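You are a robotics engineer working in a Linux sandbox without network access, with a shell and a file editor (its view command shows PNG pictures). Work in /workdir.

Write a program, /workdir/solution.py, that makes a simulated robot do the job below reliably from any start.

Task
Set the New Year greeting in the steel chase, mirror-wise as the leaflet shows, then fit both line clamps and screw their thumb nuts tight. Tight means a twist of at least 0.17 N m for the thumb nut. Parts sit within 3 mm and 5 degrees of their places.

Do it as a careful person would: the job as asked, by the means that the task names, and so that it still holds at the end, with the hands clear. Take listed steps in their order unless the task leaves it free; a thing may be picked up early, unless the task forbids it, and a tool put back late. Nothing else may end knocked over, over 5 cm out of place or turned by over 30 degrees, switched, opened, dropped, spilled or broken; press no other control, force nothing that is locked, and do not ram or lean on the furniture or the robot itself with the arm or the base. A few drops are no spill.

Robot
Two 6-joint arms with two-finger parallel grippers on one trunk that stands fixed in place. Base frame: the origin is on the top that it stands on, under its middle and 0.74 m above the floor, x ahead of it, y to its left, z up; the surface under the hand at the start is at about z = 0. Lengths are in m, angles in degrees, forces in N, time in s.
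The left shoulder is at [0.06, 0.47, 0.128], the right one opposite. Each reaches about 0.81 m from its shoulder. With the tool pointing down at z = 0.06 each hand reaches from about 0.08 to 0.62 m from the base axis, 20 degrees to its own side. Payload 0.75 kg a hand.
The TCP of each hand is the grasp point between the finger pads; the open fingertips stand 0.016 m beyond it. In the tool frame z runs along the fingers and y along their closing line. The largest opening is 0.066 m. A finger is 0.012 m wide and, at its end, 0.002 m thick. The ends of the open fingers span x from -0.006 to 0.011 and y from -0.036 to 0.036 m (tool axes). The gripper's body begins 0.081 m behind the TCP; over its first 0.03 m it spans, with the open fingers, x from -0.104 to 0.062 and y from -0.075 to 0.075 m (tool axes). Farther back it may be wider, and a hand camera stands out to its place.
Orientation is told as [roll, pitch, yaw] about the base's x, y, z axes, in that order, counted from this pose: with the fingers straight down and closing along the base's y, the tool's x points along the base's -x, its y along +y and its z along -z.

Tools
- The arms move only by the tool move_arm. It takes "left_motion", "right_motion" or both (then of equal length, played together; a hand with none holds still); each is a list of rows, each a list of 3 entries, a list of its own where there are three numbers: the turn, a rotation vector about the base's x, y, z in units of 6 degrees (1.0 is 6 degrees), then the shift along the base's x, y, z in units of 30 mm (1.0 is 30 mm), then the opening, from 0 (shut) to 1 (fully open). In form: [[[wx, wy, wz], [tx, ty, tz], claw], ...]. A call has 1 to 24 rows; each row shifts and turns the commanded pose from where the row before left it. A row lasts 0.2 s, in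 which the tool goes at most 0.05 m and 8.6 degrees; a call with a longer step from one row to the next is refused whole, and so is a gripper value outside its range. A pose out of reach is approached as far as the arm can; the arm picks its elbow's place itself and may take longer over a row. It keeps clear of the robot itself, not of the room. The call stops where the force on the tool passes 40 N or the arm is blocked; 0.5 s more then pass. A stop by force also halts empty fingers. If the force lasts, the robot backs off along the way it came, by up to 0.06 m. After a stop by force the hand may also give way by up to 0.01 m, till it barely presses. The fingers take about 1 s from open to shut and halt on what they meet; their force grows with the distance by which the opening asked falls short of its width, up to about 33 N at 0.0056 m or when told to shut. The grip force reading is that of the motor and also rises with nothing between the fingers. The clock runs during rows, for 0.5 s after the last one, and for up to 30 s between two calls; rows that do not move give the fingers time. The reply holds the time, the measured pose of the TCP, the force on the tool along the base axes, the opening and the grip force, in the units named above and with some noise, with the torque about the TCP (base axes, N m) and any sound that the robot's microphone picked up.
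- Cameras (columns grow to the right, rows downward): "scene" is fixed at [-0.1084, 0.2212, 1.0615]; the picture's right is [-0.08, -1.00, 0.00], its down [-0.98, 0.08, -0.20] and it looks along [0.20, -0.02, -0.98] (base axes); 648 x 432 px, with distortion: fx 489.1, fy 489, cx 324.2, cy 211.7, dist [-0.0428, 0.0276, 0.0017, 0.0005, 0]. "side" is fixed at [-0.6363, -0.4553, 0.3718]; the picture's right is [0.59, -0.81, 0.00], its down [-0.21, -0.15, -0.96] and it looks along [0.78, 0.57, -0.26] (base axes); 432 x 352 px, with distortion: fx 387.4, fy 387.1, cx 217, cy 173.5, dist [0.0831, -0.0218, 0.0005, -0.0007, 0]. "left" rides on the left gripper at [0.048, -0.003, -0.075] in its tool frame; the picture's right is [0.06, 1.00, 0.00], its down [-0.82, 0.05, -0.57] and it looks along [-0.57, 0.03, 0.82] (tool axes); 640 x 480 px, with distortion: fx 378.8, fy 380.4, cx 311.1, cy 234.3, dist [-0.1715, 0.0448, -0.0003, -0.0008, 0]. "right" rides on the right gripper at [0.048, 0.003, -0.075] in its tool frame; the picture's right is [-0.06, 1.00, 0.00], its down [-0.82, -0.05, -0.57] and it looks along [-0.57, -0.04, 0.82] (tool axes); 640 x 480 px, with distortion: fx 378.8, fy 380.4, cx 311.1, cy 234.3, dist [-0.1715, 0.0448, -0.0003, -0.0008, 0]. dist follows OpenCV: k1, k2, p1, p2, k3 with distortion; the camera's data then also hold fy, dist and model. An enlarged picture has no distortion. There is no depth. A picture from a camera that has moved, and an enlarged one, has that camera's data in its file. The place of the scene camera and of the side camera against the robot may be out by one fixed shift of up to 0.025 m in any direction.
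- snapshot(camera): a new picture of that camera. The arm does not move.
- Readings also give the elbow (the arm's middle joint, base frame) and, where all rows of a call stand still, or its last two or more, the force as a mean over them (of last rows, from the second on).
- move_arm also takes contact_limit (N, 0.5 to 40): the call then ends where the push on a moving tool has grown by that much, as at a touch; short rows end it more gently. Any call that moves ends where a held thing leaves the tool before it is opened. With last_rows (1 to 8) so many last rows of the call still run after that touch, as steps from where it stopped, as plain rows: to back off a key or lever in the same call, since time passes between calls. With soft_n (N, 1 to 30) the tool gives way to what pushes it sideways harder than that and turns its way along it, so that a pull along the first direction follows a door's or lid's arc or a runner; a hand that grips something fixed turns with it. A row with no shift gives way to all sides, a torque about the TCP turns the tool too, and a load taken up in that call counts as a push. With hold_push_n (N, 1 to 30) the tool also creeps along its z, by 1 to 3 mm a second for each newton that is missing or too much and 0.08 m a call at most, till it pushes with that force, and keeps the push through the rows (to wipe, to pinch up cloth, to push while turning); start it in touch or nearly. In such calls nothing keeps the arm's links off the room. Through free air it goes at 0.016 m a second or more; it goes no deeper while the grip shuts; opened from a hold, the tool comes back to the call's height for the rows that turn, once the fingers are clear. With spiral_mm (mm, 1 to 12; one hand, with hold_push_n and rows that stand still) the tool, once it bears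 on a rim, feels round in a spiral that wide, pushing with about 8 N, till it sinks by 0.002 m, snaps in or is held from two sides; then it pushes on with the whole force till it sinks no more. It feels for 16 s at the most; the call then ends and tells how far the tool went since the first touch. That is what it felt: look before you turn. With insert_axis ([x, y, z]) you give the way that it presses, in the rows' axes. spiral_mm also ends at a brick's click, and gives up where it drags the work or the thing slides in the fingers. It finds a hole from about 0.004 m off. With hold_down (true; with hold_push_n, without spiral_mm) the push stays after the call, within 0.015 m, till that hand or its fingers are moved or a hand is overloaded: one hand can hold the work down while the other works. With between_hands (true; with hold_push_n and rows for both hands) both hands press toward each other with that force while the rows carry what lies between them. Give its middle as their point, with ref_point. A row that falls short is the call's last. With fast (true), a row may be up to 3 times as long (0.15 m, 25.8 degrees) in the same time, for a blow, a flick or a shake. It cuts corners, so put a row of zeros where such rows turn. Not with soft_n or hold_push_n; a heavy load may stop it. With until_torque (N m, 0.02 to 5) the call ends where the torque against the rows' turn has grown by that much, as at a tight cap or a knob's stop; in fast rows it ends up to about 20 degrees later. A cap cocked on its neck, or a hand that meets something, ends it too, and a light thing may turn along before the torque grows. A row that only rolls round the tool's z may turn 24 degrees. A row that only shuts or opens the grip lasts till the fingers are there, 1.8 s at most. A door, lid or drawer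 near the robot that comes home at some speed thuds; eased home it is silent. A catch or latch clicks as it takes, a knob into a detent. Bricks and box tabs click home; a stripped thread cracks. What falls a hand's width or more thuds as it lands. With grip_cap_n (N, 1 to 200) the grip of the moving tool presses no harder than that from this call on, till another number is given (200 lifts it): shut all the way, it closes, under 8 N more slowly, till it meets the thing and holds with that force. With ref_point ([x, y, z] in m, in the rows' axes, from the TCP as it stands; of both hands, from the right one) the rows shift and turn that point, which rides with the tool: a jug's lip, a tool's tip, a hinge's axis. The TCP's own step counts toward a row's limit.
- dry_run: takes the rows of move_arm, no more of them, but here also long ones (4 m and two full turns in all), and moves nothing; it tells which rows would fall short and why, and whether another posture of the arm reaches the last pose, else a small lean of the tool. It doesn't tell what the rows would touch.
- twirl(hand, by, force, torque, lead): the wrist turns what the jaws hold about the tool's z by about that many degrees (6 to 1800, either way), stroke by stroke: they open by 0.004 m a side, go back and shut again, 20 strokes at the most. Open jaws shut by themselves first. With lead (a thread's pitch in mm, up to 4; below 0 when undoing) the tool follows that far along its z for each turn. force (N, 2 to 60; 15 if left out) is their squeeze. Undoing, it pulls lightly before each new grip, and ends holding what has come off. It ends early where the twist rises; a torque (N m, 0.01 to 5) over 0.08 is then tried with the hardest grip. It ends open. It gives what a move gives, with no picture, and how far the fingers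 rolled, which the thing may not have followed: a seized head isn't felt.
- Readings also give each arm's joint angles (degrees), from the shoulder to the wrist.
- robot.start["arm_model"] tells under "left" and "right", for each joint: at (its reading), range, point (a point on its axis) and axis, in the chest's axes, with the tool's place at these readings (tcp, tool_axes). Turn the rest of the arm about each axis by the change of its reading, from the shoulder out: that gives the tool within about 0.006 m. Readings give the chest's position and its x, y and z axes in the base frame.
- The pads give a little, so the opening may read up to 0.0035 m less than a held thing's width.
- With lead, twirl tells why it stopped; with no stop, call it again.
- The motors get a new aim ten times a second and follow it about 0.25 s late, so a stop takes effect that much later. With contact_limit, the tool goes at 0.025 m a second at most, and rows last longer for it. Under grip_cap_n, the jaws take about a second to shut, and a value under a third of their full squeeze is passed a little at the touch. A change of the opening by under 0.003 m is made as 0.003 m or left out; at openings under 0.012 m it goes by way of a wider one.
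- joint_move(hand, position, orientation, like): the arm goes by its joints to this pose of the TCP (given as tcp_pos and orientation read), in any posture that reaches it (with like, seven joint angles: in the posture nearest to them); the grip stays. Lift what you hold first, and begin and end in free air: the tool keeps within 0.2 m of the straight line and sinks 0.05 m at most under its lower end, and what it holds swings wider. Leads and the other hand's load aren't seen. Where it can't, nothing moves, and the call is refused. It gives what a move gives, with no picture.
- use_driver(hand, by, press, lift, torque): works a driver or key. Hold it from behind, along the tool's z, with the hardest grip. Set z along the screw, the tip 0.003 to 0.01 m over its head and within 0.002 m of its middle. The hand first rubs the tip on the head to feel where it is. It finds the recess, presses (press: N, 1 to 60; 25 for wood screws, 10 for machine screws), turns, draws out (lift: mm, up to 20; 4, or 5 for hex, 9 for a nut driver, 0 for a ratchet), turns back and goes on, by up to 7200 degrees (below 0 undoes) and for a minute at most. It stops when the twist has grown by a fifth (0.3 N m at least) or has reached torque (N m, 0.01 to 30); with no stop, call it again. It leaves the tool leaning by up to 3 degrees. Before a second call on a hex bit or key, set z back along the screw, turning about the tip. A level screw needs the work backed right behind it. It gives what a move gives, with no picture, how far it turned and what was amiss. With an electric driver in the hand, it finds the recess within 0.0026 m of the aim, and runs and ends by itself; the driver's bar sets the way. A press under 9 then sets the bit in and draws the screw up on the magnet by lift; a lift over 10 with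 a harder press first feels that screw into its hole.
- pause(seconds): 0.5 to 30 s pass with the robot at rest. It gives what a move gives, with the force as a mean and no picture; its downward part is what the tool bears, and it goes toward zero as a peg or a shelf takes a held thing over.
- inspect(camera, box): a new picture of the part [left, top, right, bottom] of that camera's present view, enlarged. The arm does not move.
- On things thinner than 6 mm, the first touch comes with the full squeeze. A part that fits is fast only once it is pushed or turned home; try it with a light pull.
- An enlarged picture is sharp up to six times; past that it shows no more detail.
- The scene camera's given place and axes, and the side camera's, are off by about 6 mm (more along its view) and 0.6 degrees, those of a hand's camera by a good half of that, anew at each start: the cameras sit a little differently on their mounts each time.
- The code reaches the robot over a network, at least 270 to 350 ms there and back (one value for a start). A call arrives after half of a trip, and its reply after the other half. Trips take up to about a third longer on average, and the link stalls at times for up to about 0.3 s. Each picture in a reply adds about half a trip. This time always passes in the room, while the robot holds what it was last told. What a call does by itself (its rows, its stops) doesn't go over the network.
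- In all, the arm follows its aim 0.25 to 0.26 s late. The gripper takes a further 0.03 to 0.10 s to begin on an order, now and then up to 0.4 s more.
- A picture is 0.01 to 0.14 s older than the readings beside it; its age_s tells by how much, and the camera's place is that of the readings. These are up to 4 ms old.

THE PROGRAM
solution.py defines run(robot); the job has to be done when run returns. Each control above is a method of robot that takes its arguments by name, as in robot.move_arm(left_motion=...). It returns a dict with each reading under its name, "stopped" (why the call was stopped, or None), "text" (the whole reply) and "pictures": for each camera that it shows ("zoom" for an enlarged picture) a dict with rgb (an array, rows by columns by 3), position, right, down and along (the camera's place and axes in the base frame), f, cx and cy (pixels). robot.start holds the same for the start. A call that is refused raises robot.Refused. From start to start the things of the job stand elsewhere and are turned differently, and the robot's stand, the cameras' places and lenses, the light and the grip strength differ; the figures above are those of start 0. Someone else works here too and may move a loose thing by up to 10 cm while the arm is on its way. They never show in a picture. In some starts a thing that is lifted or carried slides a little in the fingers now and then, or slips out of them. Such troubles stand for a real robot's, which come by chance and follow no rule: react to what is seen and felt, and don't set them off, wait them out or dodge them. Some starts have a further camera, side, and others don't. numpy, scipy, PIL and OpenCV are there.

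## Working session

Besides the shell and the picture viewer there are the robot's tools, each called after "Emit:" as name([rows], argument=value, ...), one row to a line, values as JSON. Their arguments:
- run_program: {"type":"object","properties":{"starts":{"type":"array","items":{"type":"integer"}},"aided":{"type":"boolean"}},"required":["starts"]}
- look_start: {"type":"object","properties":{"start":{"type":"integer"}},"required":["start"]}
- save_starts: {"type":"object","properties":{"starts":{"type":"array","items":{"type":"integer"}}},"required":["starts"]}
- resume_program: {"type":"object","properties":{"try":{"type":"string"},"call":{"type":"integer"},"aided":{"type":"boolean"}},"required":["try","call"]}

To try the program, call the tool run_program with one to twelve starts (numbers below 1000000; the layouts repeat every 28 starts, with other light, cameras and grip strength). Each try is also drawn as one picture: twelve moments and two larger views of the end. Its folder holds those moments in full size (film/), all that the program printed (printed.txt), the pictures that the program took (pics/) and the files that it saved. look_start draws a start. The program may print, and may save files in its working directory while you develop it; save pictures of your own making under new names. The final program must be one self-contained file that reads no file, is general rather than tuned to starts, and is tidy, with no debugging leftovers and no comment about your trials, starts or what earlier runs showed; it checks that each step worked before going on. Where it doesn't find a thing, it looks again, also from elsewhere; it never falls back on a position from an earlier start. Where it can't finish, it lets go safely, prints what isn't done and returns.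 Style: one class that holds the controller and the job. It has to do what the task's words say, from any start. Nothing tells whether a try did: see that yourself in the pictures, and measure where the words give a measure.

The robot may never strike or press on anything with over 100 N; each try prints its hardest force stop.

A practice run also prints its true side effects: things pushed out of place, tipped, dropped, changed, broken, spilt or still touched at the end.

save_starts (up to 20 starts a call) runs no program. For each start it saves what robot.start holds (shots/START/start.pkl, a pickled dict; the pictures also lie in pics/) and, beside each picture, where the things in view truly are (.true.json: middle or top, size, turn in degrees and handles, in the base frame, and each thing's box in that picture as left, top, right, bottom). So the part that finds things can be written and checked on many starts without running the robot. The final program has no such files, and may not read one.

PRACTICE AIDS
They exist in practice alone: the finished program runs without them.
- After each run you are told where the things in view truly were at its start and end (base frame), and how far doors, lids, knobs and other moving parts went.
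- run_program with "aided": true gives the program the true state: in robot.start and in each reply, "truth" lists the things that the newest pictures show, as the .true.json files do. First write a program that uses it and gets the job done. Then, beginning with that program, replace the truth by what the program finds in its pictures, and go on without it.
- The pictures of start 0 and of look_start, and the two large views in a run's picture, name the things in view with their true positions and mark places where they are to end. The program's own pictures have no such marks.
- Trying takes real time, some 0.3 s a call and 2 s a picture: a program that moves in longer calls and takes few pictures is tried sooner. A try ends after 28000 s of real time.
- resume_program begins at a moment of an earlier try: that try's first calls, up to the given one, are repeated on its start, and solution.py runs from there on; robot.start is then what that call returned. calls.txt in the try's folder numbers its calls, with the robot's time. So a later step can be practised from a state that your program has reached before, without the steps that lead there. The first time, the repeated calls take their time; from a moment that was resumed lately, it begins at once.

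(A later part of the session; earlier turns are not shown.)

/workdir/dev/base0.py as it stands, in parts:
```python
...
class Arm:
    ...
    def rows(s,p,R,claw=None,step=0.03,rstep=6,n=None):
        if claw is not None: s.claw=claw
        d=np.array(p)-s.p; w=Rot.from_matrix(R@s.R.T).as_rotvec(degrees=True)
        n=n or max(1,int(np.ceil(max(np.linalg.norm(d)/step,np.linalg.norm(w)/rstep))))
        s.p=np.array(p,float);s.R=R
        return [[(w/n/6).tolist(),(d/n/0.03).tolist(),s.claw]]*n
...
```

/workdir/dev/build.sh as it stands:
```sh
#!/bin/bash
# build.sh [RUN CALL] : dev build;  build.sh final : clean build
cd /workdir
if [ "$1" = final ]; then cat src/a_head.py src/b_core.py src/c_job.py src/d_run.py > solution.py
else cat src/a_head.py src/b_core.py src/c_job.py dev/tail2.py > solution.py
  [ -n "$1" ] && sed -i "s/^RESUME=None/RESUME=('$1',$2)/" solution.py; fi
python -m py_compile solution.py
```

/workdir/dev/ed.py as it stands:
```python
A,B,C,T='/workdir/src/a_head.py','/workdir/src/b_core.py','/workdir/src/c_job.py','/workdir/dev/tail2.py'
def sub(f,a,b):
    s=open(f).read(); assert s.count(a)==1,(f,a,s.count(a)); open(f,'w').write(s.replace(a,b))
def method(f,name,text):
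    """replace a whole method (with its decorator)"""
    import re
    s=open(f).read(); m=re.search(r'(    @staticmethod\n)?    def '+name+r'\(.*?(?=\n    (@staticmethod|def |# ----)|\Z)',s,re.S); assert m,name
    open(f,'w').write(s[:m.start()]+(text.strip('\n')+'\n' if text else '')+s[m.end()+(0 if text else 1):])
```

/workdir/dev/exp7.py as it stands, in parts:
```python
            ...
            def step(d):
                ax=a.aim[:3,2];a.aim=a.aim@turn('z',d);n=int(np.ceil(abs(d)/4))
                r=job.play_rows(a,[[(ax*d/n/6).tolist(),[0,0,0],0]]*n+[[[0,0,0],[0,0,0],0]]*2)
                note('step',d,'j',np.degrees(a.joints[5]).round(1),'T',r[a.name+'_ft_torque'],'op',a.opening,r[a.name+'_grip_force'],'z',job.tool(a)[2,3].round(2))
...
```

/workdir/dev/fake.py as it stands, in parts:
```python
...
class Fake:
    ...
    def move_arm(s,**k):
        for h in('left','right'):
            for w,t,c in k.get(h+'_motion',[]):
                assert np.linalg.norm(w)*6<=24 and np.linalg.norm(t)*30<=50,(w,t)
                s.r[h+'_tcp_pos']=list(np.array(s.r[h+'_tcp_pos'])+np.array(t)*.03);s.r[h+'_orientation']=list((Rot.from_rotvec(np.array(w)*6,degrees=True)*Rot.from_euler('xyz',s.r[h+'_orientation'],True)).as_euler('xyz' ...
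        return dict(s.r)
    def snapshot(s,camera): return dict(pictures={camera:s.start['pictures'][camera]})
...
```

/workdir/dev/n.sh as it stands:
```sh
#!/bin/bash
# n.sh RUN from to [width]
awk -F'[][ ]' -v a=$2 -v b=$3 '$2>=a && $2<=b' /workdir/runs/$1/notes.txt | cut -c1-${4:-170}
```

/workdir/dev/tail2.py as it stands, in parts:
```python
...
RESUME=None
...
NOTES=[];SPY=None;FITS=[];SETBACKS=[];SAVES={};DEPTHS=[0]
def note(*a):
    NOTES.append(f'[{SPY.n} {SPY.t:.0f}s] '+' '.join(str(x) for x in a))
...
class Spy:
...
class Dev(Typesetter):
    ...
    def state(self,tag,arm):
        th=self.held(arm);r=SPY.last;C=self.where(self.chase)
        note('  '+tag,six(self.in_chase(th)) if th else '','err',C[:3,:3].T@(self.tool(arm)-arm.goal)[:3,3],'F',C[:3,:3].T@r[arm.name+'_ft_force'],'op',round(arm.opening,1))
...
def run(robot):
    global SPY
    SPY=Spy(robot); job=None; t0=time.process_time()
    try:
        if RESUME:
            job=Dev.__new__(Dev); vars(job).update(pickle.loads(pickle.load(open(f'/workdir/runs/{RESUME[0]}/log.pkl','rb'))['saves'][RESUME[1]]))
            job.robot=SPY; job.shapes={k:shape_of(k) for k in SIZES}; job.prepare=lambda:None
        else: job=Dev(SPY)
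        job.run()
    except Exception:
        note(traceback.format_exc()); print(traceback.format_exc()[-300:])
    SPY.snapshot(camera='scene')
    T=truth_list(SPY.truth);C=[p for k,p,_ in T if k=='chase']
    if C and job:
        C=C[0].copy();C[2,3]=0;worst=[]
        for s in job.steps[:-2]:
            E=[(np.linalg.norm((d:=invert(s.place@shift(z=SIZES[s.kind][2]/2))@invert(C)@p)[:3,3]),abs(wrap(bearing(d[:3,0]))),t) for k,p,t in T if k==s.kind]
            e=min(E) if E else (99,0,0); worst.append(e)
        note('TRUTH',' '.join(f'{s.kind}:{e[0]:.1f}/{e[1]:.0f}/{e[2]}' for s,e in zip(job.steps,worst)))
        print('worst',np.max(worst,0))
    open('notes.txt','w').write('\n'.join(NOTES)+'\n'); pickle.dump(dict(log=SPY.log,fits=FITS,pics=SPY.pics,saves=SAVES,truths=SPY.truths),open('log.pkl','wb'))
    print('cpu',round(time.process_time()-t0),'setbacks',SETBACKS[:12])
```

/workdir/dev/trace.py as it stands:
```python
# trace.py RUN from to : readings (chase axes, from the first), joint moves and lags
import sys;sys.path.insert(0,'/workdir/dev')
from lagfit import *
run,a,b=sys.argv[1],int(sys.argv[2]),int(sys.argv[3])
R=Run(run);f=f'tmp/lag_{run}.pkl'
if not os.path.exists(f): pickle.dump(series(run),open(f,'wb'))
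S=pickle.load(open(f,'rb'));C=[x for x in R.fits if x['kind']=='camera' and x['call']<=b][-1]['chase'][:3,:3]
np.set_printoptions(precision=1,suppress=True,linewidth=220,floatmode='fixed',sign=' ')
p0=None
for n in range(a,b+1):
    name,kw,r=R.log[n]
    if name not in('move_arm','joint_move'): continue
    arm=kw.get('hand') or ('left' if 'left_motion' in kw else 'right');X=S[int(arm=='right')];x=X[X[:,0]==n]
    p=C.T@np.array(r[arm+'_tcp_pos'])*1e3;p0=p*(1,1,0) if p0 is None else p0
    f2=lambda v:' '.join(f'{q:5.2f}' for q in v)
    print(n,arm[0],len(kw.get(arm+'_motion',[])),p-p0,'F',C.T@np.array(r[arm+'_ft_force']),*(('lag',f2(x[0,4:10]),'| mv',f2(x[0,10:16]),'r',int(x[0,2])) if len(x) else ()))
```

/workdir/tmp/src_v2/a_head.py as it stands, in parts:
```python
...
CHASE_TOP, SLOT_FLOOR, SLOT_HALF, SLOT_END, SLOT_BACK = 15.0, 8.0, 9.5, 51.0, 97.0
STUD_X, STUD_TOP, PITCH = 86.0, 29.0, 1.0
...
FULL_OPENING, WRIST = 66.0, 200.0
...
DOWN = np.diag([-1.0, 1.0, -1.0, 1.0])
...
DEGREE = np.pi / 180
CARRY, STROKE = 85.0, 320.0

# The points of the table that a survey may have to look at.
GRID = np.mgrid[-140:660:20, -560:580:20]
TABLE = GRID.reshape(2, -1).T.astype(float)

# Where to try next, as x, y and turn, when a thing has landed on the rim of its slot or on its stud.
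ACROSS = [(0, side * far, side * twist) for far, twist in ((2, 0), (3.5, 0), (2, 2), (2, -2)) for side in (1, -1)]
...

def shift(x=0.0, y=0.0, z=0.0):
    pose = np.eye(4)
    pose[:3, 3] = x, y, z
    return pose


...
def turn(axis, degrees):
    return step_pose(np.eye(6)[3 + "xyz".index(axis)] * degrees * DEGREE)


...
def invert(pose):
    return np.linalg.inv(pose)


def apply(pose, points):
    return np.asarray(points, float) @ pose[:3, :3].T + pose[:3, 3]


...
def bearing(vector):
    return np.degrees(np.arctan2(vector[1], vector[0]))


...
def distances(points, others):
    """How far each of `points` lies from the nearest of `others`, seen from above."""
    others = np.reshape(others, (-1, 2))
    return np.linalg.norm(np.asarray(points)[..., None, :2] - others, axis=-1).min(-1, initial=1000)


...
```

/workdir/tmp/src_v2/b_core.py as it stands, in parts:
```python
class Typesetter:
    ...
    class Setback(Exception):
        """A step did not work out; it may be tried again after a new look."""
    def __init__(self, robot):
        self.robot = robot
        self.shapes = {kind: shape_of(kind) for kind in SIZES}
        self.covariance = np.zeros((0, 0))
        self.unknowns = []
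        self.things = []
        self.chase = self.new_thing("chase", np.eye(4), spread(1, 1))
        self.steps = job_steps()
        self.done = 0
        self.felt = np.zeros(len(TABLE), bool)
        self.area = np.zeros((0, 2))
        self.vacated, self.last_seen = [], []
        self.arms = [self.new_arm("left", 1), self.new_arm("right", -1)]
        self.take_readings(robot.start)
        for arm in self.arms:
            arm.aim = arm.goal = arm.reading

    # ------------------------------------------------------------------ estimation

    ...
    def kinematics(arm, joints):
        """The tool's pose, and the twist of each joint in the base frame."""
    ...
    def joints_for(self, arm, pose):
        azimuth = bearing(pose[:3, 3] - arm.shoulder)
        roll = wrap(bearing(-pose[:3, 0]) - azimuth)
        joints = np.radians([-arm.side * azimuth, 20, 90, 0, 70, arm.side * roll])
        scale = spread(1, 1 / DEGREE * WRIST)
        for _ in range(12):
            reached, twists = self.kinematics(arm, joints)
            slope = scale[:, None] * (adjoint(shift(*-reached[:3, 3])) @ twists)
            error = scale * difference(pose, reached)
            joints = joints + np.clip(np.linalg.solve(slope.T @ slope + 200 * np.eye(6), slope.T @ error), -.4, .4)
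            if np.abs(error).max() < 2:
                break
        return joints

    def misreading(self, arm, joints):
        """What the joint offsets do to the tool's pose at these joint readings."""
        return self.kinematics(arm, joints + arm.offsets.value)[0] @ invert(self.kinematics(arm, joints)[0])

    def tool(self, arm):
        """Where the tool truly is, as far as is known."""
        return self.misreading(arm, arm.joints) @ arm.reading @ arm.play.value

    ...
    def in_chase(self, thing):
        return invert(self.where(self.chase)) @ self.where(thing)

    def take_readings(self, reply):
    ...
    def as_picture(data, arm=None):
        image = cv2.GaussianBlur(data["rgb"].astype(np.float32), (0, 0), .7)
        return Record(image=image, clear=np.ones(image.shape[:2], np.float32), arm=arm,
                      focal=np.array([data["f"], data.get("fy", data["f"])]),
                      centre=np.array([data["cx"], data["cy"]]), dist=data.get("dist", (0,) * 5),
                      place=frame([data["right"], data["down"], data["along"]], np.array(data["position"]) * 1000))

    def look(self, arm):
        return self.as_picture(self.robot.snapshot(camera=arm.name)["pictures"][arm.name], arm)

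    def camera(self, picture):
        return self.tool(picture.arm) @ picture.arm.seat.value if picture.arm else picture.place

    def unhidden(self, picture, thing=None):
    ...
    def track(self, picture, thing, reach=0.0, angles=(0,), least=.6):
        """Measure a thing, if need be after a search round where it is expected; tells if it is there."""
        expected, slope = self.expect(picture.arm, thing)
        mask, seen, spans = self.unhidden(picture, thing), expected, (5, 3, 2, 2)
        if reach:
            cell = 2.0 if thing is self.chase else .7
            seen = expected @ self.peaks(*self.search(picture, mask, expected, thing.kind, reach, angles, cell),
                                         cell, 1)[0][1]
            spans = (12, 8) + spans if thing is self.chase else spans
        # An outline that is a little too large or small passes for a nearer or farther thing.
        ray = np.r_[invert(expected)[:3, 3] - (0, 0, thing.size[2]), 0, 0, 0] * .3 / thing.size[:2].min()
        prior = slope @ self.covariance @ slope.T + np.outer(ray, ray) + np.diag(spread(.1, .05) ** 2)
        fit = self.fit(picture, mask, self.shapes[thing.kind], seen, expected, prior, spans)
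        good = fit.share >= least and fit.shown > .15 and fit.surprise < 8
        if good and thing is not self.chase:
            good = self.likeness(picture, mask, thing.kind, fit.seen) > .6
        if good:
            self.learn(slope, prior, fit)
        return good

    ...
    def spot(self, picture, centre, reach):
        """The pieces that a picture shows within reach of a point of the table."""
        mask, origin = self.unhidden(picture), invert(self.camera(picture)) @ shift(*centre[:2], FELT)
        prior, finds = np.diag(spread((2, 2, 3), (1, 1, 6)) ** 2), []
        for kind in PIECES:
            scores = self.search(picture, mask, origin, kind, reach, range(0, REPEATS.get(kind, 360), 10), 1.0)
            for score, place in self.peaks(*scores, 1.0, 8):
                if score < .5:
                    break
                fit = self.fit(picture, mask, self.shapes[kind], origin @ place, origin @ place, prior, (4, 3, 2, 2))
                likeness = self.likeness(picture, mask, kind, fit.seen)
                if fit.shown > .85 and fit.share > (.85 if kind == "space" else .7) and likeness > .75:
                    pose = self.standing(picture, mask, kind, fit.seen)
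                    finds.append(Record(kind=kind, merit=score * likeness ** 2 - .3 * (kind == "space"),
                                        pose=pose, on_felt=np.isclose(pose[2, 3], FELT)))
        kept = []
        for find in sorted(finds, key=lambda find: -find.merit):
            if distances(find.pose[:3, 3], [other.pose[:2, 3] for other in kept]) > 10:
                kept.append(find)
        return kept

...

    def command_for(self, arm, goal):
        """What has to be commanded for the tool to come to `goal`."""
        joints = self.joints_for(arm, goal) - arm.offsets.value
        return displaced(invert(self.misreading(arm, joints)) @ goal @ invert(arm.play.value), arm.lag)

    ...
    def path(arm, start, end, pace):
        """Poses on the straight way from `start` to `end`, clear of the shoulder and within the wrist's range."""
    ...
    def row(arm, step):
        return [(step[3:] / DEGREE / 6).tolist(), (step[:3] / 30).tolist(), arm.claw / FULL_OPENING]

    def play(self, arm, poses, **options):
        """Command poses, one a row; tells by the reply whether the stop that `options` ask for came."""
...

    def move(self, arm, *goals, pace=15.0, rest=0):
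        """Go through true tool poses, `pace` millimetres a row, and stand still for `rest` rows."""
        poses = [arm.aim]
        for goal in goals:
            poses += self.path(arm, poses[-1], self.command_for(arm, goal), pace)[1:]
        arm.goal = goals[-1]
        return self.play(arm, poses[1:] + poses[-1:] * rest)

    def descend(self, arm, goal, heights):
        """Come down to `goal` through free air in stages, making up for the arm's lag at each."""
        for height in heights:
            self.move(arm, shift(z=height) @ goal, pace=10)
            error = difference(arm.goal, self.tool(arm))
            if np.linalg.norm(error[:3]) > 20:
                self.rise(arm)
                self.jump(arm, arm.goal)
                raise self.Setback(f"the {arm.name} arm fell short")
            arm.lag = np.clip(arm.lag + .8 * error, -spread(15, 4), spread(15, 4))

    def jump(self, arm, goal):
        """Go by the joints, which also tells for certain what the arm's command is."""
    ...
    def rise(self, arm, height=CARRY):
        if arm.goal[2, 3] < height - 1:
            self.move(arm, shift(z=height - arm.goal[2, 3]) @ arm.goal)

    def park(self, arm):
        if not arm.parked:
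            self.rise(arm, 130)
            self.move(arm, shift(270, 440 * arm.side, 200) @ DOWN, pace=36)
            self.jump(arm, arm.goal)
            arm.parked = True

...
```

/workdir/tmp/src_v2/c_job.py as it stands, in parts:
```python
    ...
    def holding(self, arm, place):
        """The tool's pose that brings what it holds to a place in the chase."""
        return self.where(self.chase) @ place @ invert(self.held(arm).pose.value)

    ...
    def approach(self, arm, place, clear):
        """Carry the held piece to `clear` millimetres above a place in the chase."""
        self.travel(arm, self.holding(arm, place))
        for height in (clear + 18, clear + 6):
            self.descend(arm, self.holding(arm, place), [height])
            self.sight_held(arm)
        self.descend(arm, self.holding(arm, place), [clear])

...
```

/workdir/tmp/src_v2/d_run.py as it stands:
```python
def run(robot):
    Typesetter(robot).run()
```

```bash
cd /workdir; cat > /tmp/e1.py <<'E'
exec(open('dev/ed.py').read())
sub(A,'''CARRY, STROKE = 85.0, 320.0
''','''CARRY, STROKE = 85.0, 320.0

# Degrees by which each joint's command has to lead it against gravity and against friction, with the
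# wrist 400 mm from the shoulder, and what is added to that for each 150 mm more.
SAG = np.array([(0, 0), (-1.2, -.6), (-.2, .1), (0, 0), (-.05, -.1), (0, 0)])
FRICTION = np.array([(.13, 0), (1, .24), (.4, 0), (.02, 0), (.22, 0), (.1, 0)])
''')
s=open(A).read();a=s.index('# Where to try next');b=s.index('def shift(');open(A,'w').write(s[:a]+'\n'+s[b:])
sub(B,'''        for arm in self.arms:
            arm.aim = arm.goal = arm.reading
''','''        for arm in self.arms:
            arm.aim = arm.goal = arm.reading
            arm.mount = invert(arm.reading) @ self.as_picture(robot.start["pictures"][arm.name]).place
''')
sub(B,'''            if np.abs(error).max() < 2:
''','''            if np.abs(error).max() < .5:
''')
sub(B,'''    def misreading(self, arm, joints):
        """What the joint offsets do to the tool's pose at these joint readings."""
        return self.kinematics(arm, joints + arm.offsets.value)[0] @ invert(self.kinematics(arm, joints)[0])
''','''    def bend(self, arm, joints, by):
        """What turning the joints a little farther does to the tool's pose."""
        return self.kinematics(arm, joints + by)[0] @ invert(self.kinematics(arm, joints)[0])
''')
sub(B,'''self.misreading(arm, arm.joints) @ arm.reading''','''self.bend(arm, arm.joints, arm.offsets.value) @ arm.reading''')
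method(B,'look','''
    def look(self, arm):
        picture = self.as_picture(self.robot.snapshot(camera=arm.name)["pictures"][arm.name], arm)
        arm.reading = picture.place @ invert(arm.mount)
        return picture
''')
method(B,'command_for','''
    def command_for(self, arm, goal, ways=np.zeros(6)):
        """What has to be commanded for the tool to come to `goal`, with each joint turning its way, 1 or -1."""
        reach = (distances(apply(goal, (0, 0, -WRIST)), arm.shoulder[:2]) - 400) / 150
        lead = arm.lag + (SAG + ways[:, None] * FRICTION) @ (1, reach) * DEGREE
        return self.bend(arm, self.joints_for(arm, goal), lead - arm.offsets.value) @ goal @ invert(arm.play.value)

    def joint_steps(self, arm, start, end):
        return self.joints_for(arm, end) - self.joints_for(arm, start)
''')
method(B,'move','''
    def move(self, arm, *goals, pace=15.0, rest=0):
        """Go through true tool poses, `pace` millimetres a row, and stand still for `rest` rows."""
        poses, start = [arm.aim], self.tool(arm)
        for goal in goals:
            ways = np.clip(self.joint_steps(arm, start, goal) / (.15 * DEGREE), -1, 1)
            first, *others = self.path(arm, *(self.command_for(arm, end, ways) for end in (arm.goal, goal)), pace)
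            poses += self.path(arm, poses[-1], others[0], 45)[1:] + others[1:]
            arm.goal = start = goal
        return self.play(arm, poses[1:] + poses[-1:] * rest)
''')
sub(B,'first, *others = self.path(arm, *(self.command_for(arm, end, ways) for end in (arm.goal, goal)), pace)\n            poses += self.path(arm, poses[-1], others[0], 45)[1:] + others[1:]',
 'leg = self.path(arm, self.command_for(arm, arm.goal, ways), self.command_for(arm, goal, ways), pace)\n            poses += self.path(arm, poses[-1], leg[1], 45)[1:] + leg[2:]')
method(B,'descend','''
    def descend(self, arm, goal, heights):
        """Come down to `goal` through free air in stages, learning at each how far the joints still lag."""
        for height in heights:
            self.move(arm, shift(z=height) @ goal, pace=10)
            if np.linalg.norm((arm.goal - self.tool(arm))[:3, 3]) > 20:
                self.rise(arm)
                self.jump(arm, arm.goal)
                raise self.Setback(f"the {arm.name} arm fell short")
            arm.lag = np.clip(arm.lag + LEARN * self.joint_steps(arm, self.tool(arm), arm.goal), -2 * DEGREE, 2 * DEGREE)
''')
sub(A,'CARRY, STROKE = 85.0, 320.0\n','CARRY, STROKE = 85.0, 320.0\nLEARN = .5\n')
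sub(B,'fit.shown > .15','fit.shown > (.04 if thing is self.chase and reach < 10 else .15)')
sub(B,'''            if distances(find.pose[:3, 3], [other.pose[:2, 3] for other in kept]) > 10:
                kept.append(find)''','''            if (distances(find.pose[:3, 3], [other.pose[:2, 3] for other in kept]) > 10
                    and find.merit > (.75 if find.kind == "nut" else .25)):
                kept.append(find)''')
sub(T,'''job.prepare=lambda:None
''','''job.prepare=lambda:None
            for a in job.arms:
                if not hasattr(a,'mount'):
                    a.lag=np.zeros(6);s0=pickle.load(open(f'/workdir/shots/{int(RESUME[0].split("start")[1])%28}/start.pkl','rb'))
                    a.mount=invert(a.reading)@job.as_picture(SPY.snapshot(camera=a.name)['pictures'][a.name]).place
''')
open('dev/build.sh','w').write('''#!/bin/bash
# build.sh [RUN CALL] : dev build (EXP=file appends an experiment);  build.sh final : clean build
cd /workdir
if [ "$1" = final ]; then cat src/a_head.py src/b_core.py src/c_job.py src/d_run.py > solution.py
else cat src/a_head.py src/b_core.py src/c_job.py dev/tail2.py $EXP > solution.py
  [ -n "$1" ] && sed -i "s/^RESUME=None/RESUME=('$1',$2)/" solution.py; fi
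python -m py_compile solution.py
''')
E
python /tmp/e1.py; sed -i 's/;s0=pickle.load(open(f.\/workdir\/shots.*$//' dev/tail2.py; grep -n "mount" dev/tail2.py
cat > dev/exp10.py <<'E'
# hover accuracy with the friction feed-forward
def run(robot):
    global SPY,LEARN
    SPY=Spy(robot);job=Dev(SPY);rng=np.random.default_rng(1);E={}
    arm=job.arms[1];job.park(job.arms[0]);job.park(arm);arm.claw=20
    spots=[shift(rng.uniform(150,300),rng.uniform(-280,60),110)@turn('z',rng.uniform(-30,120))@turn('y',rng.choice([0,0,-12]))@DOWN for _ in range(9)]
    for LEARN in (0,.5,.8):
      arm.lag=np.zeros(6)
      for G in spots:
        job.move(arm,shift(z=55)@G,pace=36);row=[]
        def err():
            e=(job.tool(arm)-arm.goal)[:3,3];a=bearing(G[:3,3]-arm.shoulder);row.append(turn('z',-a)[:3,:3]@e)
        for h in (30,18,12):
            job.descend(arm,G,[h]);err()
        job.move(arm,shift(z=7)@G,pace=3);err()
        job.move(arm,G,pace=3);err()
        job.move(arm,shift(*(5*np.array([np.cos(a:=rng.uniform(0,7)),np.sin(a)])))@G,pace=2.5);err()
        job.move(arm,shift(z=15)@arm.goal);err()
        job.descend(arm,G,[0]);err()
        job.move(arm,shift(z=55)@G);err()
        E.setdefault(LEARN,[]).append(row)
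    for k,v in E.items():
        v=np.array(v);note(k,'mean',' '.join(map(str,v.mean(0))));note(k,'rms ',' '.join(map(str,np.sqrt((v**2).mean(0)))));note(k,'max ',' '.join(map(str,np.abs(v).max(0))))
    open('notes.txt','w').write('\n'.join(NOTES)+'\n')
E
EXP=dev/exp10.py dev/build.sh
```

```text
105:                if not hasattr(a,'mount'):
107:                    a.mount=invert(a.reading)@job.as_picture(SPY.snapshot(camera=a.name)['pictures'][a.name]).place
```

Emit:
run_program(starts=[1], aided=true)

```text
start 1: the program ran to its end; ended at 426 s after 274 calls; force stops 0; side effects: none; picture: runs/021_start1/film.png
truly, at the start (base frame, m): steel type chase middle [0.221, -0.006, 0.015], turned -119.0 degrees; blank spacer middle [0.211, -0.186, 0.017], turned -86.0 degrees; letter h type middle [0.177, 0.324, 0.019], turned -66.0 degrees; letter a type middle [0.107, 0.235, 0.019], turned -66.0 degrees; letter p type middle [0.161, -0.19, 0.019], turned -86.0 degrees; letter p type middle [0.04, 0.262, 0.019], turned -66.0 degrees; letter y type middle [0.174, 0.208, 0.019], turned -66.0 degrees; blank spacer middle [0.083, 0.167, 0.017], turned -66.0 degrees; line clamp middle [0.207, 0.256, 0.013], turned -66.0 degrees; star type middle [0.165, -0.242, 0.019], turned -86.0 degrees; figure two type middle [0.215, -0.238, 0.019], turned -86.0 degrees; figure nought type middle [0.119, -0.297, 0.019], turned -86.0 degrees; figure two type middle [0.061, 0.215, 0.019], turned -66.0 degrees; figure seven type middle [0.111, -0.193, 0.019], turned -86.0 degrees; star type middle [0.085, 0.283, 0.019], turned -66.0 degrees; line clamp middle [0.263, -0.21, 0.013], turned -86.0 degrees
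truly, at the end (base frame, m): steel type chase middle [0.221, -0.006, 0.015], turned -119.0 degrees; blank spacer middle [0.211, -0.186, 0.017], turned -86.0 degrees; letter h type middle [0.177, 0.324, 0.019], turned -66.0 degrees; letter a type middle [0.107, 0.235, 0.019], turned -66.0 degrees; letter p type middle [0.161, -0.19, 0.019], turned -86.0 degrees; letter p type middle [0.04, 0.262, 0.019], turned -66.0 degrees; letter y type middle [0.174, 0.208, 0.019], turned -66.0 degrees; blank spacer middle [0.083, 0.167, 0.017], turned -66.0 degrees; line clamp middle [0.207, 0.256, 0.013], turned -66.0 degrees; star type middle [0.165, -0.242, 0.019], turned -86.0 degrees; figure two type middle [0.215, -0.238, 0.019], turned -86.0 degrees; figure nought type middle [0.119, -0.297, 0.019], turned -86.0 degrees; figure two type middle [0.061, 0.215, 0.019], turned -66.0 degrees; figure seven type middle [0.111, -0.193, 0.019], turned -86.0 degrees; star type middle [0.085, 0.283, 0.019], turned -66.0 degrees; line clamp middle [0.263, -0.21, 0.013], turned -86.0 degrees
```

```bash
cd /workdir; cat runs/021_start1/notes.txt | sed 's/  */ /g'; python dev/trace.py 021_start1 1 2 2>&1 | tail -1
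```

```text
[274 426s] 0 mean [-0.5 -0.2 1.1] [-0.4 0. 1. ] [-0.5 -0. 0.7] [-0.6 -0.1 0.6] [-0.6 0.1 1. ] [-0.4 0.3 0.9] [-0.8 0.1 0.1] [-0.3 0.4 1.5] [-1.2 0.2 0.4]
[274 426s] 0 rms [1.3 0.8 1.6] [0.9 0.7 1.5] [1.1 0.9 2.7] [0.7 0.8 1.3] [0.6 0.6 1.8] [0.7 0.9 1.6] [1.1 0.6 1.6] [0.7 0.9 1.8] [1.6 0.7 1.4]
[274 426s] 0 max [1.9 1.6 3.2] [1.7 1.4 3. ] [1.9 2. 5.8] [1.4 1.8 2.3] [1. 0.8 2.8] [1.3 1.9 3.3] [1.7 0.9 3.8] [1.2 2. 2.5] [2.6 1. 2.3]
[274 426s] 0.5 mean [0.2 0.4 1.2] [-0.1 0.1 -0.1] [-0.3 0.2 0.2] [ 0.1 0.3 -0.5] [ 0.2 -0. -0.3] [ 0. 0.2 -0.7] [-0.6 -0.2 -1.4] [-0.3 -0.4 -0.5] [ 0.1 0.2 -0.4]
[274 426s] 0.5 rms [0.7 1.2 1.9] [0.6 0.7 0.8] [0.4 0.7 0.3] [0.5 0.5 0.8] [0.5 0.4 0.6] [0.6 0.8 0.8] [0.9 0.9 1.8] [1. 1.1 1.3] [0.9 0.8 1.4]
[274 426s] 0.5 max [1.5 2.4 5. ] [1.1 1.1 1.3] [0.7 1.3 0.8] [1. 1. 1.6] [1.1 0.8 1.3] [1. 1.4 1.4] [1.4 1.6 2.6] [1.8 2.4 2. ] [1.9 1.3 2. ]
[274 426s] 0.8 mean [0.2 0. 0.2] [-0.1 0. -0. ] [ 0.1 -0.3 -0.2] [ 0.6 -0.4 0.4] [ 0.1 -0.3 -0.2] [ 0.2 0.4 -0.7] [-0.3 0.3 -0.6] [-0.1 -0. 0.5] [-0. 0.6 -1.4]
[274 426s] 0.8 rms [1. 0.8 1.4] [0.6 0.4 0.9] [0.5 0.5 0.8] [0.8 0.5 0.9] [0.7 0.5 0.7] [0.9 0.6 1.6] [0.7 0.5 1.1] [0.7 0.9 1.2] [0.8 1. 1.5]
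[274 426s] 0.8 max [2. 1.6 2.6] [1.5 0.8 1.7] [1. 0.9 2. ] [1.4 1.1 1.9] [1.5 1. 1.5] [2. 1.1 3.8] [1.3 0.9 1.6] [1.4 2. 2.9] [1.3 1.8 2.3]
FileNotFoundError: [Errno 2] No such file or directory: '/workdir/runs/021_start1/log.pkl'
```

```bash
cd /workdir; grep STEP runs/019_start4/notes.txt | tr '\n' ' ' | sed 's/ [0-9]*s\] STEP//g'; echo; grep STEP runs/019_start6/notes.txt | tr '\n' ' '| sed 's/ [0-9]*s\] STEP//g'; cat > /tmp/e1.py <<'E'
exec(open('dev/ed.py').read())
sub(A,'LEARN = .5\n','')
sub(B,'''            arm.lag = np.clip(arm.lag + LEARN * self.joint_steps(arm, self.tool(arm), arm.goal), -2 * DEGREE, 2 * DEGREE)
''','''            arm.lag = np.clip(arm.lag + .6 * self.joint_steps(arm, self.tool(arm), arm.goal), -.03, .03)
''')
E
python /tmp/e1.py
cat > dev/exp11.py <<'E'
# spiral harness
def trial(self,arm,step):
    thing=step.thing;rng=np.random.default_rng(2);clamp=step.kind=='clamp'
    place=step.place if clamp else shift(-step.line.way*5)@step.place
    top=STUD_TOP if clamp else CHASE_TOP
    for k in range(8):
        a=rng.uniform(0,7);d=rng.uniform(1.3,2.5)
        off=shift(d*np.cos(a),d*np.sin(a)) if clamp else shift(0,d*np.sign(np.sin(a)))
        P=off@place;note('TRIAL',off[:2,3])
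        self.approach(arm,P,top-SLOT_FLOOR+4)
        self.move(arm,self.holding(arm,shift(z=top-SLOT_FLOOR-5)@P),pace=3);self.state('down',arm)
        if self.in_chase(thing)[2,3]>top-2.5:
            self.move(arm,self.holding(arm,shift(z=top-SLOT_FLOOR-1)@P),pace=3)
            t=SPY.t;a0=arm.aim
            reply=self.robot.move_arm(**{arm.name+'_motion':[self.row(arm,np.zeros(6))]*2},hold_push_n=[8,4][k%2],spiral_mm=3,insert_axis=[0,0,-1])
            self.take_readings(reply);self.state(f'spiral {SPY.t-t:.0f}s',arm)
            arm.goal=self.tool(arm);arm.aim=self.command_for(arm,arm.goal)
        self.move(arm,shift(z=35)@arm.goal);self.state('up',arm)
        self.jump(arm,shift(z=10)@arm.goal)
    raise RuntimeError('end')
Dev.fit_clamp=Dev.set_type=trial
E
EXP=dev/exp11.py dev/build.sh 019_start1 402
```

```text
[70 0 space [92 1 H [117 2 A [129 2 A [155 3 P [178 4 P [205 5 Y [230 6 space [257 6 space [282 7 star [309 7 star [330 8 7 [355 9 2 [380 10 0 [395 10 0 [423 11 2 [446 12 star [470 13 clamp [496 14 clamp [536 14 clamp [563 14 clamp [590 14 clamp [596 14 clamp [618 15 nut [719 16 nut [753 16 nut 
[78 0 space [101 1 H [124 2 A [147 3 P [170 4 P [195 5 Y [223 6 space [252 6 space [265 7 star [290 8 7 [316 9 2 [341 10 0 [366 11 2 [393 11 2 [405 12 star [411 12 star [461 13 clamp [486 14 clamp [526 14 clamp [548 15 nut [652 15 nut [680 15 nut [708 15 nut [736 15 nut [764 15 nut [792 15 nut 
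```

Emit:
resume_program(try="019_start1", call=402, aided=true)

```text
start 1: the program ran to its end; ended at 547 s after 3 calls; force stops 0; side effects: none; picture: runs/022_start1/film.png
truly, at the start (base frame, m): steel type chase middle [0.221, -0.006, 0.015], turned -119.0 degrees; blank spacer middle [0.211, -0.186, 0.017], turned -86.0 degrees; letter h type middle [0.177, 0.324, 0.019], turned -66.0 degrees; letter a type middle [0.107, 0.235, 0.019], turned -66.0 degrees; letter p type middle [0.161, -0.19, 0.019], turned -86.0 degrees; letter p type middle [0.04, 0.262, 0.019], turned -66.0 degrees; letter y type middle [0.174, 0.208, 0.019], turned -66.0 degrees; blank spacer middle [0.083, 0.167, 0.017], turned -66.0 degrees; line clamp middle [0.207, 0.256, 0.013], turned -66.0 degrees; star type middle [0.165, -0.242, 0.019], turned -86.0 degrees; figure two type middle [0.215, -0.238, 0.019], turned -86.0 degrees; figure nought type middle [0.119, -0.297, 0.019], turned -86.0 degrees; figure two type middle [0.061, 0.215, 0.019], turned -66.0 degrees; figure seven type middle [0.111, -0.193, 0.019], turned -86.0 degrees; star type middle [0.085, 0.283, 0.019], turned -66.0 degrees; line clamp middle [0.263, -0.21, 0.013], turned -86.0 degrees
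truly, at the end (base frame, m): steel type chase middle [0.221, -0.006, 0.015], turned -119.0 degrees; blank spacer middle [0.217, -0.056, 0.018], turned -119.0 degrees; letter h type middle [0.224, -0.045, 0.02], turned -119.0 degrees; letter a type middle [0.232, -0.029, 0.02], turned -119.0 degrees; letter p type middle [0.24, -0.015, 0.02], turned -119.0 degrees; letter p type middle [0.247, -0.003, 0.02], turned -120.0 degrees; letter y type middle [0.254, 0.011, 0.02], turned -119.0 degrees; blank spacer middle [0.261, 0.023, 0.018], turned -119.0 degrees; line clamp middle [0.207, 0.256, 0.013], turned -66.0 degrees; star type middle [0.184, -0.029, 0.02], turned -119.0 degrees; figure two type middle [0.206, 0.012, 0.02], turned -119.0 degrees; figure nought type middle [0.2, 0.0, 0.02], turned -119.0 degrees; figure two type middle [0.193, -0.013, 0.02], turned -119.0 degrees; figure seven type middle [0.213, 0.023, 0.02], turned -119.0 degrees; star type middle [0.222, 0.039, 0.02], turned -119.0 degrees; line clamp middle [0.263, -0.21, 0.013], turned -86.0 degrees
y", line 1433, in save
    SAVES[SPY.n]=pickle.dumps({k:v for k,v in vars(self).items() if k not in('robot','shapes','lastfit')})
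                 ~~~~~~~~~~~~^^^^^^^^^^^^^^^^^^^^^^^^^^^^^^^^^^^^^^^^^^^^^^^^^^^^^^^^^^^^^^^^^^^^^^^^^^^^^
AttributeError: Can't get local object 'run.<locals>.<lambda>'

worst [218.6 127.    0. ]
cpu 0 setbacks []
```

```bash
cd /workdir; sed -i "s/not in('robot','shapes','lastfit')/not in('robot','shapes','lastfit','prepare')/" dev/tail2.py; EXP=dev/exp11.py dev/build.sh 019_start1 402
```

```text
(no output)
```

Emit:
resume_program(try="019_start1", call=402, aided=true)

```text
start 1: the program ran to its end; ended at 748 s after 106 calls; force stops 0; side effects: wj clamp1 is still touched; picture: runs/023_start1/film.png
truly, at the start (base frame, m): steel type chase middle [0.221, -0.006, 0.015], turned -119.0 degrees; blank spacer middle [0.211, -0.186, 0.017], turned -86.0 degrees; letter h type middle [0.177, 0.324, 0.019], turned -66.0 degrees; letter a type middle [0.107, 0.235, 0.019], turned -66.0 degrees; letter p type middle [0.161, -0.19, 0.019], turned -86.0 degrees; letter p type middle [0.04, 0.262, 0.019], turned -66.0 degrees; letter y type middle [0.174, 0.208, 0.019], turned -66.0 degrees; blank spacer middle [0.083, 0.167, 0.017], turned -66.0 degrees; line clamp middle [0.207, 0.256, 0.013], turned -66.0 degrees; star type middle [0.165, -0.242, 0.019], turned -86.0 degrees; figure two type middle [0.215, -0.238, 0.019], turned -86.0 degrees; figure nought type middle [0.119, -0.297, 0.019], turned -86.0 degrees; figure two type middle [0.061, 0.215, 0.019], turned -66.0 degrees; figure seven type middle [0.111, -0.193, 0.019], turned -86.0 degrees; star type middle [0.085, 0.283, 0.019], turned -66.0 degrees; line clamp middle [0.263, -0.21, 0.013], turned -86.0 degrees
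truly, at the end (base frame, m): steel type chase middle [0.22, -0.009, 0.015], turned -120.0 degrees; blank spacer middle [0.215, -0.059, 0.018], turned -120.0 degrees; letter h type middle [0.222, -0.048, 0.02], turned -120.0 degrees; letter a type middle [0.231, -0.032, 0.02], turned -120.0 degrees; letter p type middle [0.238, -0.019, 0.02], turned -120.0 degrees; letter p type middle [0.246, -0.006, 0.02], turned -120.0 degrees; letter y type middle [0.253, 0.008, 0.02], turned -119.0 degrees; blank spacer middle [0.26, 0.019, 0.018], turned -120.0 degrees; line clamp middle [0.207, 0.256, 0.013], turned -66.0 degrees; star type middle [0.182, -0.032, 0.02], turned -120.0 degrees; figure two type middle [0.205, 0.009, 0.02], turned -120.0 degrees; figure nought type middle [0.199, -0.003, 0.02], turned -120.0 degrees; figure two type middle [0.191, -0.016, 0.02], turned -120.0 degrees; figure seven type middle [0.212, 0.02, 0.02], turned -120.0 degrees; star type middle [0.221, 0.036, 0.02], turned -120.0 degrees; line clamp middle [0.272, 0.043, 0.053], turned 60.0 degrees
ne 1284, in carry_out
    {"clamp": self.fit_clamp, "nut": self.start_nut}.get(step.kind, self.set_type)(arm, step)
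    ~~~~~~~~~~~~~~~~~~~~~~~~~~~~~~~~~~~~~~~~~~~~~~~~~~~~~~~~~~~~~~~~~~~~~~~~~~~~~~^^^^^^^^^^^
  File "solution.py", line 1484, in trial
    raise RuntimeError('end')
RuntimeError: end

worst [155.1 180.    1. ]
cpu 4 setbacks []
```

```bash
cd /workdir; grep -v "track" runs/023_start1/notes.txt | sed 's/  */ /g' | cut -c1-220
```

```text
[404 0s] STEP 13 clamp
[405 0s] plan right clamp cost 2.9 head -0 tilt -16 [ 263.8 -215. ]
[409 554s] spot [ 263.4 -209.9] 16 clamp:0.91@263,-209,7/-85
[412 559s] arrive [-0.4 -0.4 1.8] calls 1
[414 560s] picked [ 0.5 0. -2.3] op 17.4 N 33.4
[414 560s] TRIAL [-0.4 1.6]
[421 572s] above [-74.4 23.4 33.1 0.1 -0.3 180. ] err [-0.3 0.7 0.1] F [-3.2 -0.5 3.5] op 17.4
[422 573s] down [-75.1 21.9 28.1 0.2 0.2 180. ] err [-0.9 -0.7 4.1] F [-2.6 -0.7 6.5] op 17.4
[424 588s] STOP stopped in row 2 (right hand): it sank and bears again, or is held from two sides; the com
[424 588s] TEXT ['the right tool went since the first touch: [-0.0006, 0.0004, -0.0014]']
[424 588s] spiral 14s [-75.3 20.6 14. 2.7 0.1 179.9] err [ -0.6 -2. -13.8] F [-4.5 -1.7 5.3] op 17.4
[425 590s] up [-72.2 21.5 42.4 1. -0.3 179.9] err [ 2.7 0.8 -6.7] F [ 1.3 -0.4 -6.1] op 17.4
[426 591s] TRIAL [ 1.2 -0.8]
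[433 598s] above [ -72. 19.5 31.1 0.5 0.2 -179.9] err [ 0.4 -0.7 -1.9] F [-15.8 -1.6 -2.8] op 17.4
[434 599s] down [ -74.6 18.7 28.4 -0.9 -0.2 -179.8] err [-1.9 -1.5 4.5] F [-4.7 -2. 8.4] op 17.4
[436 612s] STOP stopped in row 2 (right hand): it sank and bears again, or is held from two sides; the com
[436 612s] TEXT ['the right tool went since the first touch: [0.002, -0.002, -0.0129]']
[436 612s] spiral 11s [ -74.1 21.9 15.7 -1.8 -0.9 -179.6] err [ -1.1 1.8 -12.3] F [-9.1 -0.5 1.6] op 17.4
[437 613s] up [ -70.9 21.8 43.8 -0.1 -0.5 -179.9] err [ 2.8 -0.2 -7. ] F [ 1.3 -0.7 -6.6] op 17.4
[438 614s] TRIAL [-1.1 -1.9]
[445 621s] above [-74.3 18.8 30.5 -0.1 -0. 179.7] err [ 0.4 -0.3 -2.5] F [-16. -1.8 -2.6] op 17.4
[446 623s] down [ -75.5 18.8 28.4 -0.6 0.3 -179.9] err [-0.6 -0.4 4.5] F [ 3.4 -0.3 6. ] op 17.4
[448 634s] STOP stopped in row 2 (right hand): it sank and bears again, or is held from two sides; the com
[448 634s] TEXT ['the right tool went since the first touch: [0.0005, -0.0051, -0.0132]']
[448 634s] spiral 10s [-75.2 20.6 15. 2.1 0.2 179.9] err [ 0. 1.5 -12.9] F [-8.6 -0.5 5.3] op 17.4
[449 635s] up [ -72.3 21.3 43. -1.2 0.5 -180. ] err [ 2.7 0.6 -7. ] F [ 1.3 0.4 -7.1] op 17.4
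[450 636s] TRIAL [0.3 1.3]
[457 643s] above [ -73.1 22.5 33.1 0.1 0. -179.9] err [0.2 0.2 0.1] F [-5.8 0.6 2.3] op 17.4
[458 645s] down [ -73.3 22.7 27.6 -0.8 0.1 -179.9] err [0.2 0.4 3.7] F [-3.6 -1.1 5.6] op 17.4
[460 665s] TEXT ['the right tool went since the first touch: [-0.0012, -0.0013, -0.0006]']
[460 665s] spiral 18s [-73.2 21.6 14.6 -0.7 -1.2 179.9] err [ -0. -1. -13.4] F [-16. -1.6 3.5] op 17.4
[461 666s] up [-65. 22.7 36.7 -3.6 -1.6 179.6] err [ 7.7 1. -13.1] F [ 0.9 0.8 -6.9] op 17.4
[462 667s] TRIAL [-0.7 2. ]
[469 674s] above [-73.8 23.8 33.2 -0.1 -0. 179.8] err [0.6 0.9 0.2] F [-3.3 -0.5 3.5] op 17.4
[470 676s] down [-75.1 23.7 28.2 0.7 -0. 179.8] err [-0.5 0.8 4.2] F [-1.3 0.2 7.2] op 17.4
[472 688s] STOP stopped in row 2 (right hand): it sank and bears again, or is held from two sides; the com
[472 688s] TEXT ['the right tool went since the first touch: [-0.0036, -0.0012, -0.0132]']
[472 688s] spiral 11s [-75.2 20.5 14.9 1.2 -0.3 179.7] err [ -0.5 -2.5 -13.1] F [-5.2 -0.5 6.2] op 17.4
[473 689s] up [-72.7 21.6 42.7 -0.4 -0.8 179.5] err [ 2.2 0.9 -7.3] F [ 1.3 0.7 -7.4] op 17.4
[474 690s] TRIAL [-1. -1.1]
[481 698s] above [-74.3 19.3 33.6 0.7 0.3 180. ] err [ 0.5 -0.6 0.7] F [-3.1 0.2 3.6] op 17.4
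[482 699s] down [ -76.1 19.6 28. -0.6 0. -179.7] err [-1.2 -0.4 4. ] F [7.4 0.8 6.3] op 17.4
[484 715s] STOP stopped in row 2 (right hand): it sank and bears again, or is held from two sides; the com
[484 715s] TEXT ['the right tool went since the first touch: [-0.0011, -0.0048, -0.0131]']
[484 715s] spiral 14s [-75. 20.2 14.8 1. -0.1 178. ] err [ -0.1 0.3 -13.2] F [-8. -1.9 3.6] op 17.4
[485 716s] up [-72.5 20. 42.8 -0.1 -0.5 178.4] err [ 2.3 -0.3 -7. ] F [ 0.8 -0.6 -6.9] op 17.4
[486 717s] TRIAL [-2.1 0.2]
[493 724s] above [ -76.5 22.2 34.3 -0.4 -0.1 -180. ] err [-0.6 1. 1.3] F [-3. 0.1 3.3] op 17.4
[494 726s] down [-75.5 20.9 22.8 0.4 -0.2 180. ] err [ 0.4 -0.4 -1.2] F [-3.1 0. 4.5] op 17.4
[495 727s] up [-75.5 20.9 54.7 -0.6 -0. 179.8] err [ 0.1 -0.3 -4.4] F [ 1.6 -0.8 -7.8] op 17.4
[496 728s] TRIAL [-2. 0.4]
[502 734s] above [-75.7 21.5 33.2 0.3 -0.1 179.9] err [0.1 0.1 0.2] F [-2. -0.1 3.2] op 17.4
[503 736s] down [ -79. 20.6 28.1 -1.3 -0. -180. ] err [-3. -0.8 4.1] F [-5.1 -1.1 11.8] op 17.4
[505 745s] STOP stopped in row 2 (right hand): it sank and bears again, or is held from two sides; the com
[505 745s] TEXT ['the right tool went since the first touch: [-0.0016, -0.0035, -0.0129]']
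[505 745s] spiral 8s [-75.2 20.7 15.2 2.1 0.1 179.9] err [ 1. -0.7 -12.8] F [-5.8 -0.9 6.8] op 17.4
[506 746s] up [-72.6 21.9 43.9 0.5 -0.5 179.6] err [ 2.2 1.1 -6.4] F [ 1.1 1. -7.3] op 17.4
[507 748s] Traceback (most recent call last):
 File "solution.py", line 1451, in run
 job.run()
 ~~~~~~~^^
 File "solution.py", line 1333, in run
 self.persist(self.carry_out, step)
 ~~~~~~~~~~~~^^^^^^^^^^^^^^^^^^^^^^
 File "solution.py", line 1307, in persist
 return action(*arguments)
 File "solution.py", line 1436, in carry_out
 self.save(); note('STEP',self.done,step.kind); super().carry_out(step)
 ~~~~~~~~~~~~~~~~~^^^^^^
 File "solution.py", line 1284, in carry_out
 {"clamp": self.fit_clamp, "nut": self.start_nut}.get(step.kind, self.set_type)(arm, step)
 ~~~~~~~~~~~~~~~~~~~~~~~~~~~~~~~~~~~~~~~~~~~~~~~~~~~~~~~~~~~~~~~~~~~~~~~~~~~~~~^^^^^^^^^^^
 File "solution.py", line 1484, in trial
 raise RuntimeError('end')
RuntimeError: end

[508 748s] TRUTH space:0.6/0/0 H:0.7/0/0 A:0.7/0/0 P:1.1/0/0 P:0.5/0/0 Y:1.0/1/0 space:0.6/0/0 star:0.8/0/0 7:0.7/0/0 2:1.1/0/0 0:0.9/0/0 2:1.0/0/0 star:0.8/0/0 clamp:39.1/0/1 clamp:155.1/180/1
```

```bash
cd /workdir; python - <<'E'
import pickle
L=pickle.load(open('runs/023_start1/log.pkl','rb'))['log'];print(L[424][2]['stopped'])
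E
dev/n.sh 019_start4 618 660 | grep -v "track chase" | sed 's/  */ /g'; dev/n.sh 019_start4 719 790| grep -v "track" | sed 's/  */ /g';  dev/n.sh 019_start6 548 580| grep -v "track" | sed 's/  */ /g'
```

```text
stopped in row 2 (right hand): it sank and bears again, or is held from two sides; the commanded pose is now the measured one
[618 816s] track clamp OK sh 0.91 vis 0.72 like 0.90 surp 0.5 [ 0.6 -0.2 0.6 -0. 0.1 -0. ]
[618 816s] PLACED clamp [ 0.3 -0.2 0. -0. 0.1 -0. ] chase [238.6 41.5 -56.9]
[618 816s] STEP 15 nut
[622 824s] plan left nut cost 0.2 head -0 tilt 0 [247.7 340.5]
[625 828s] spot [247.7 340.5] 16 nut:0.97@248,340,7/0
[625 828s] track nut OK sh 1.00 vis 1.00 like 1.00 surp 0.3 [ 0.2 0. -0.5 0. 0. 0.4]
[627 830s] track nut OK sh 0.96 vis 1.00 like 1.00 surp 0.3 [ 0.1 0.1 -0.1 -0. 0. 0.3]
[628 832s] arrive [-0.3 0.4 0.4] calls 1
[629 832s] track nut OK sh 0.95 vis 1.00 like 1.00 surp 0.5 [-0.1 0. -0.1 -0. 0. 0. ]
[630 834s] picked [ 0.4 0. -0.8] op 23.5 N 30.0
[634 839s] track nut held OK sh 0.98 vis 0.85 like 1.00 surp 0.6 [-0.1 0.1 0.1 -0.1 -0.7 0. ]
[636 841s] track nut held OK sh 0.97 vis 0.85 like 1.00 surp 0.3 [ 0. 0. -0. 0.1 -0.3 0. ]
[637 843s] above [-86.4 20.4 32.5 -0.1 -0. -9.6] err [-0.4 -0.6 -0.5] F [1.4 0.4 4. ] op 23.5
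[638 844s] sunk/1 [-85.6 21. 25.4 0.1 0. -9.9] err [ 0.4 -0. 1.4] F [1.4 0. 9.5] op 23.5
[639 844s] track nut held OK sh 0.95 vis 0.85 like 1.00 surp 0.6 [ 0.4 0. -0.6 0. -0.3 0. ]
[640 850s] roll False j -158.0 T 0.09 op 23.2
[645 858s] track nut OK sh 0.96 vis 1.00 like 1.00 surp 1.4 [-0.4 0.4 -1.7 -0.4 0.3 -0. ]
[648 863s] arrive [ 0.1 -0.4 -0.6] calls 3
[649 864s] NUT [-86. 21.2 25.5] chase [238.6 41.8 -56.8]
[650 870s] roll False j -158.0 T 0.01 op 23.8
[655 879s] track nut OK sh 0.62 vis 1.00 like 1.00 surp 1.0 [-0.3 0.1 -1.3 -0.2 0.2 0. ]
[658 883s] arrive [-0.1 0.1 0. ] calls 3
[659 884s] NUT [-86. 21.2 24. ] chase [238.2 42. -56.9]
[660 892s] roll False j -158.0 T 0.09 op 23.8
[719 1004s] STEP 16 nut
[723 1010s] plan right nut cost 0.2 head -0 tilt 0 [ 343.5 -230.1]
[726 1014s] spot [ 343.5 -230.1] 16 nut:0.91@343,-231,7/1
[729 1018s] arrive [0.4 0.9 0.3] calls 1
[731 1020s] picked [-0.4 0. -0.8] op 23.8 N 29.7
[738 1029s] above [ 85.7 -20.4 33.8 0. -0.1 120.9] err [-0.3 0.6 0.8] F [-1.4 3.8 3.1] op 23.8
[739 1030s] sunk/1 [ 85.6 -21. 25.4 0. -0.1 121.1] err [-0.4 0. 1.4] F [-1.4 5.1 7.4] op 23.8
[741 1034s] roll False j 159.0 T 0.05 op 23.8
[752 1052s] SETBACK the fingers do not get into place
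[752 1052s] arrive [-1.7 1.2 -2.7] calls 6
[753 1054s] STEP 16 nut
[758 1059s] arrive [ 0.9 0.8 -1.6] calls 1
[759 1060s] NUT [ 85.8 -21. 25.8] chase [237.5 41.4 -56.9]
[760 1065s] roll False j 159.0 T 0.1 op 23.8
[766 1076s] arrive [-0.1 -0.6 -0.5] calls 1
[767 1077s] NUT [ 85.8 -21. 24.9] chase [237.4 41.3 -56.9]
[768 1085s] roll False j 159.0 T 0.03 op 23.2
[774 1096s] arrive [-0.1 -0.1 -1.4] calls 1
[775 1097s] NUT [ 85.8 -21. 24. ] chase [237.3 41.2 -57.1]
[776 1103s] roll False j 159.0 T 0.04 op 23.8
[784 1117s] arrive [-0.9 -0.6 -0. ] calls 3
[785 1118s] NUT [ 85.8 -21. 23.1] chase [237.4 41.2 -57. ]
[786 1124s] roll False j 159.0 T 0.07 op 23.5
[548 784s] PLACED clamp [ 0.5 -0.1 0. 0. 0.1 0.2] chase [192.8 44.6 -98.5]
[548 784s] STEP 15 nut
[552 791s] plan left nut cost 0.8 head -0 tilt 0 [166.4 318.3]
[555 796s] spot [166.4 318.3] 16 nut:0.97@167,318,7/1
[558 800s] arrive [-0.8 0.5 -0.7] calls 1
[560 802s] picked [0.1 0. 0.3] op 24.1 N 22.2
[567 812s] above [-85.9 20.5 33.5 0. -0.2 34.1] err [ 0. -0.5 0.5] F [1.5 0.3 3.6] op 24.1
[568 813s] sunk/1 [-85.7 20.7 25.7 -0.1 0. 34.4] err [ 0.3 -0.3 1.7] F [-1.3 0.2 5.5] op 24.1
[570 818s] roll False j -156.0 T 0.1 op 24.1
[578 832s] arrive [-0.4 -1. 0.8] calls 3
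[579 834s] NUT [-86. 21.1 25.4] chase [192.8 44. -98.3]
[580 839s] roll False j -157.0 T -0.01 op 23.4
```

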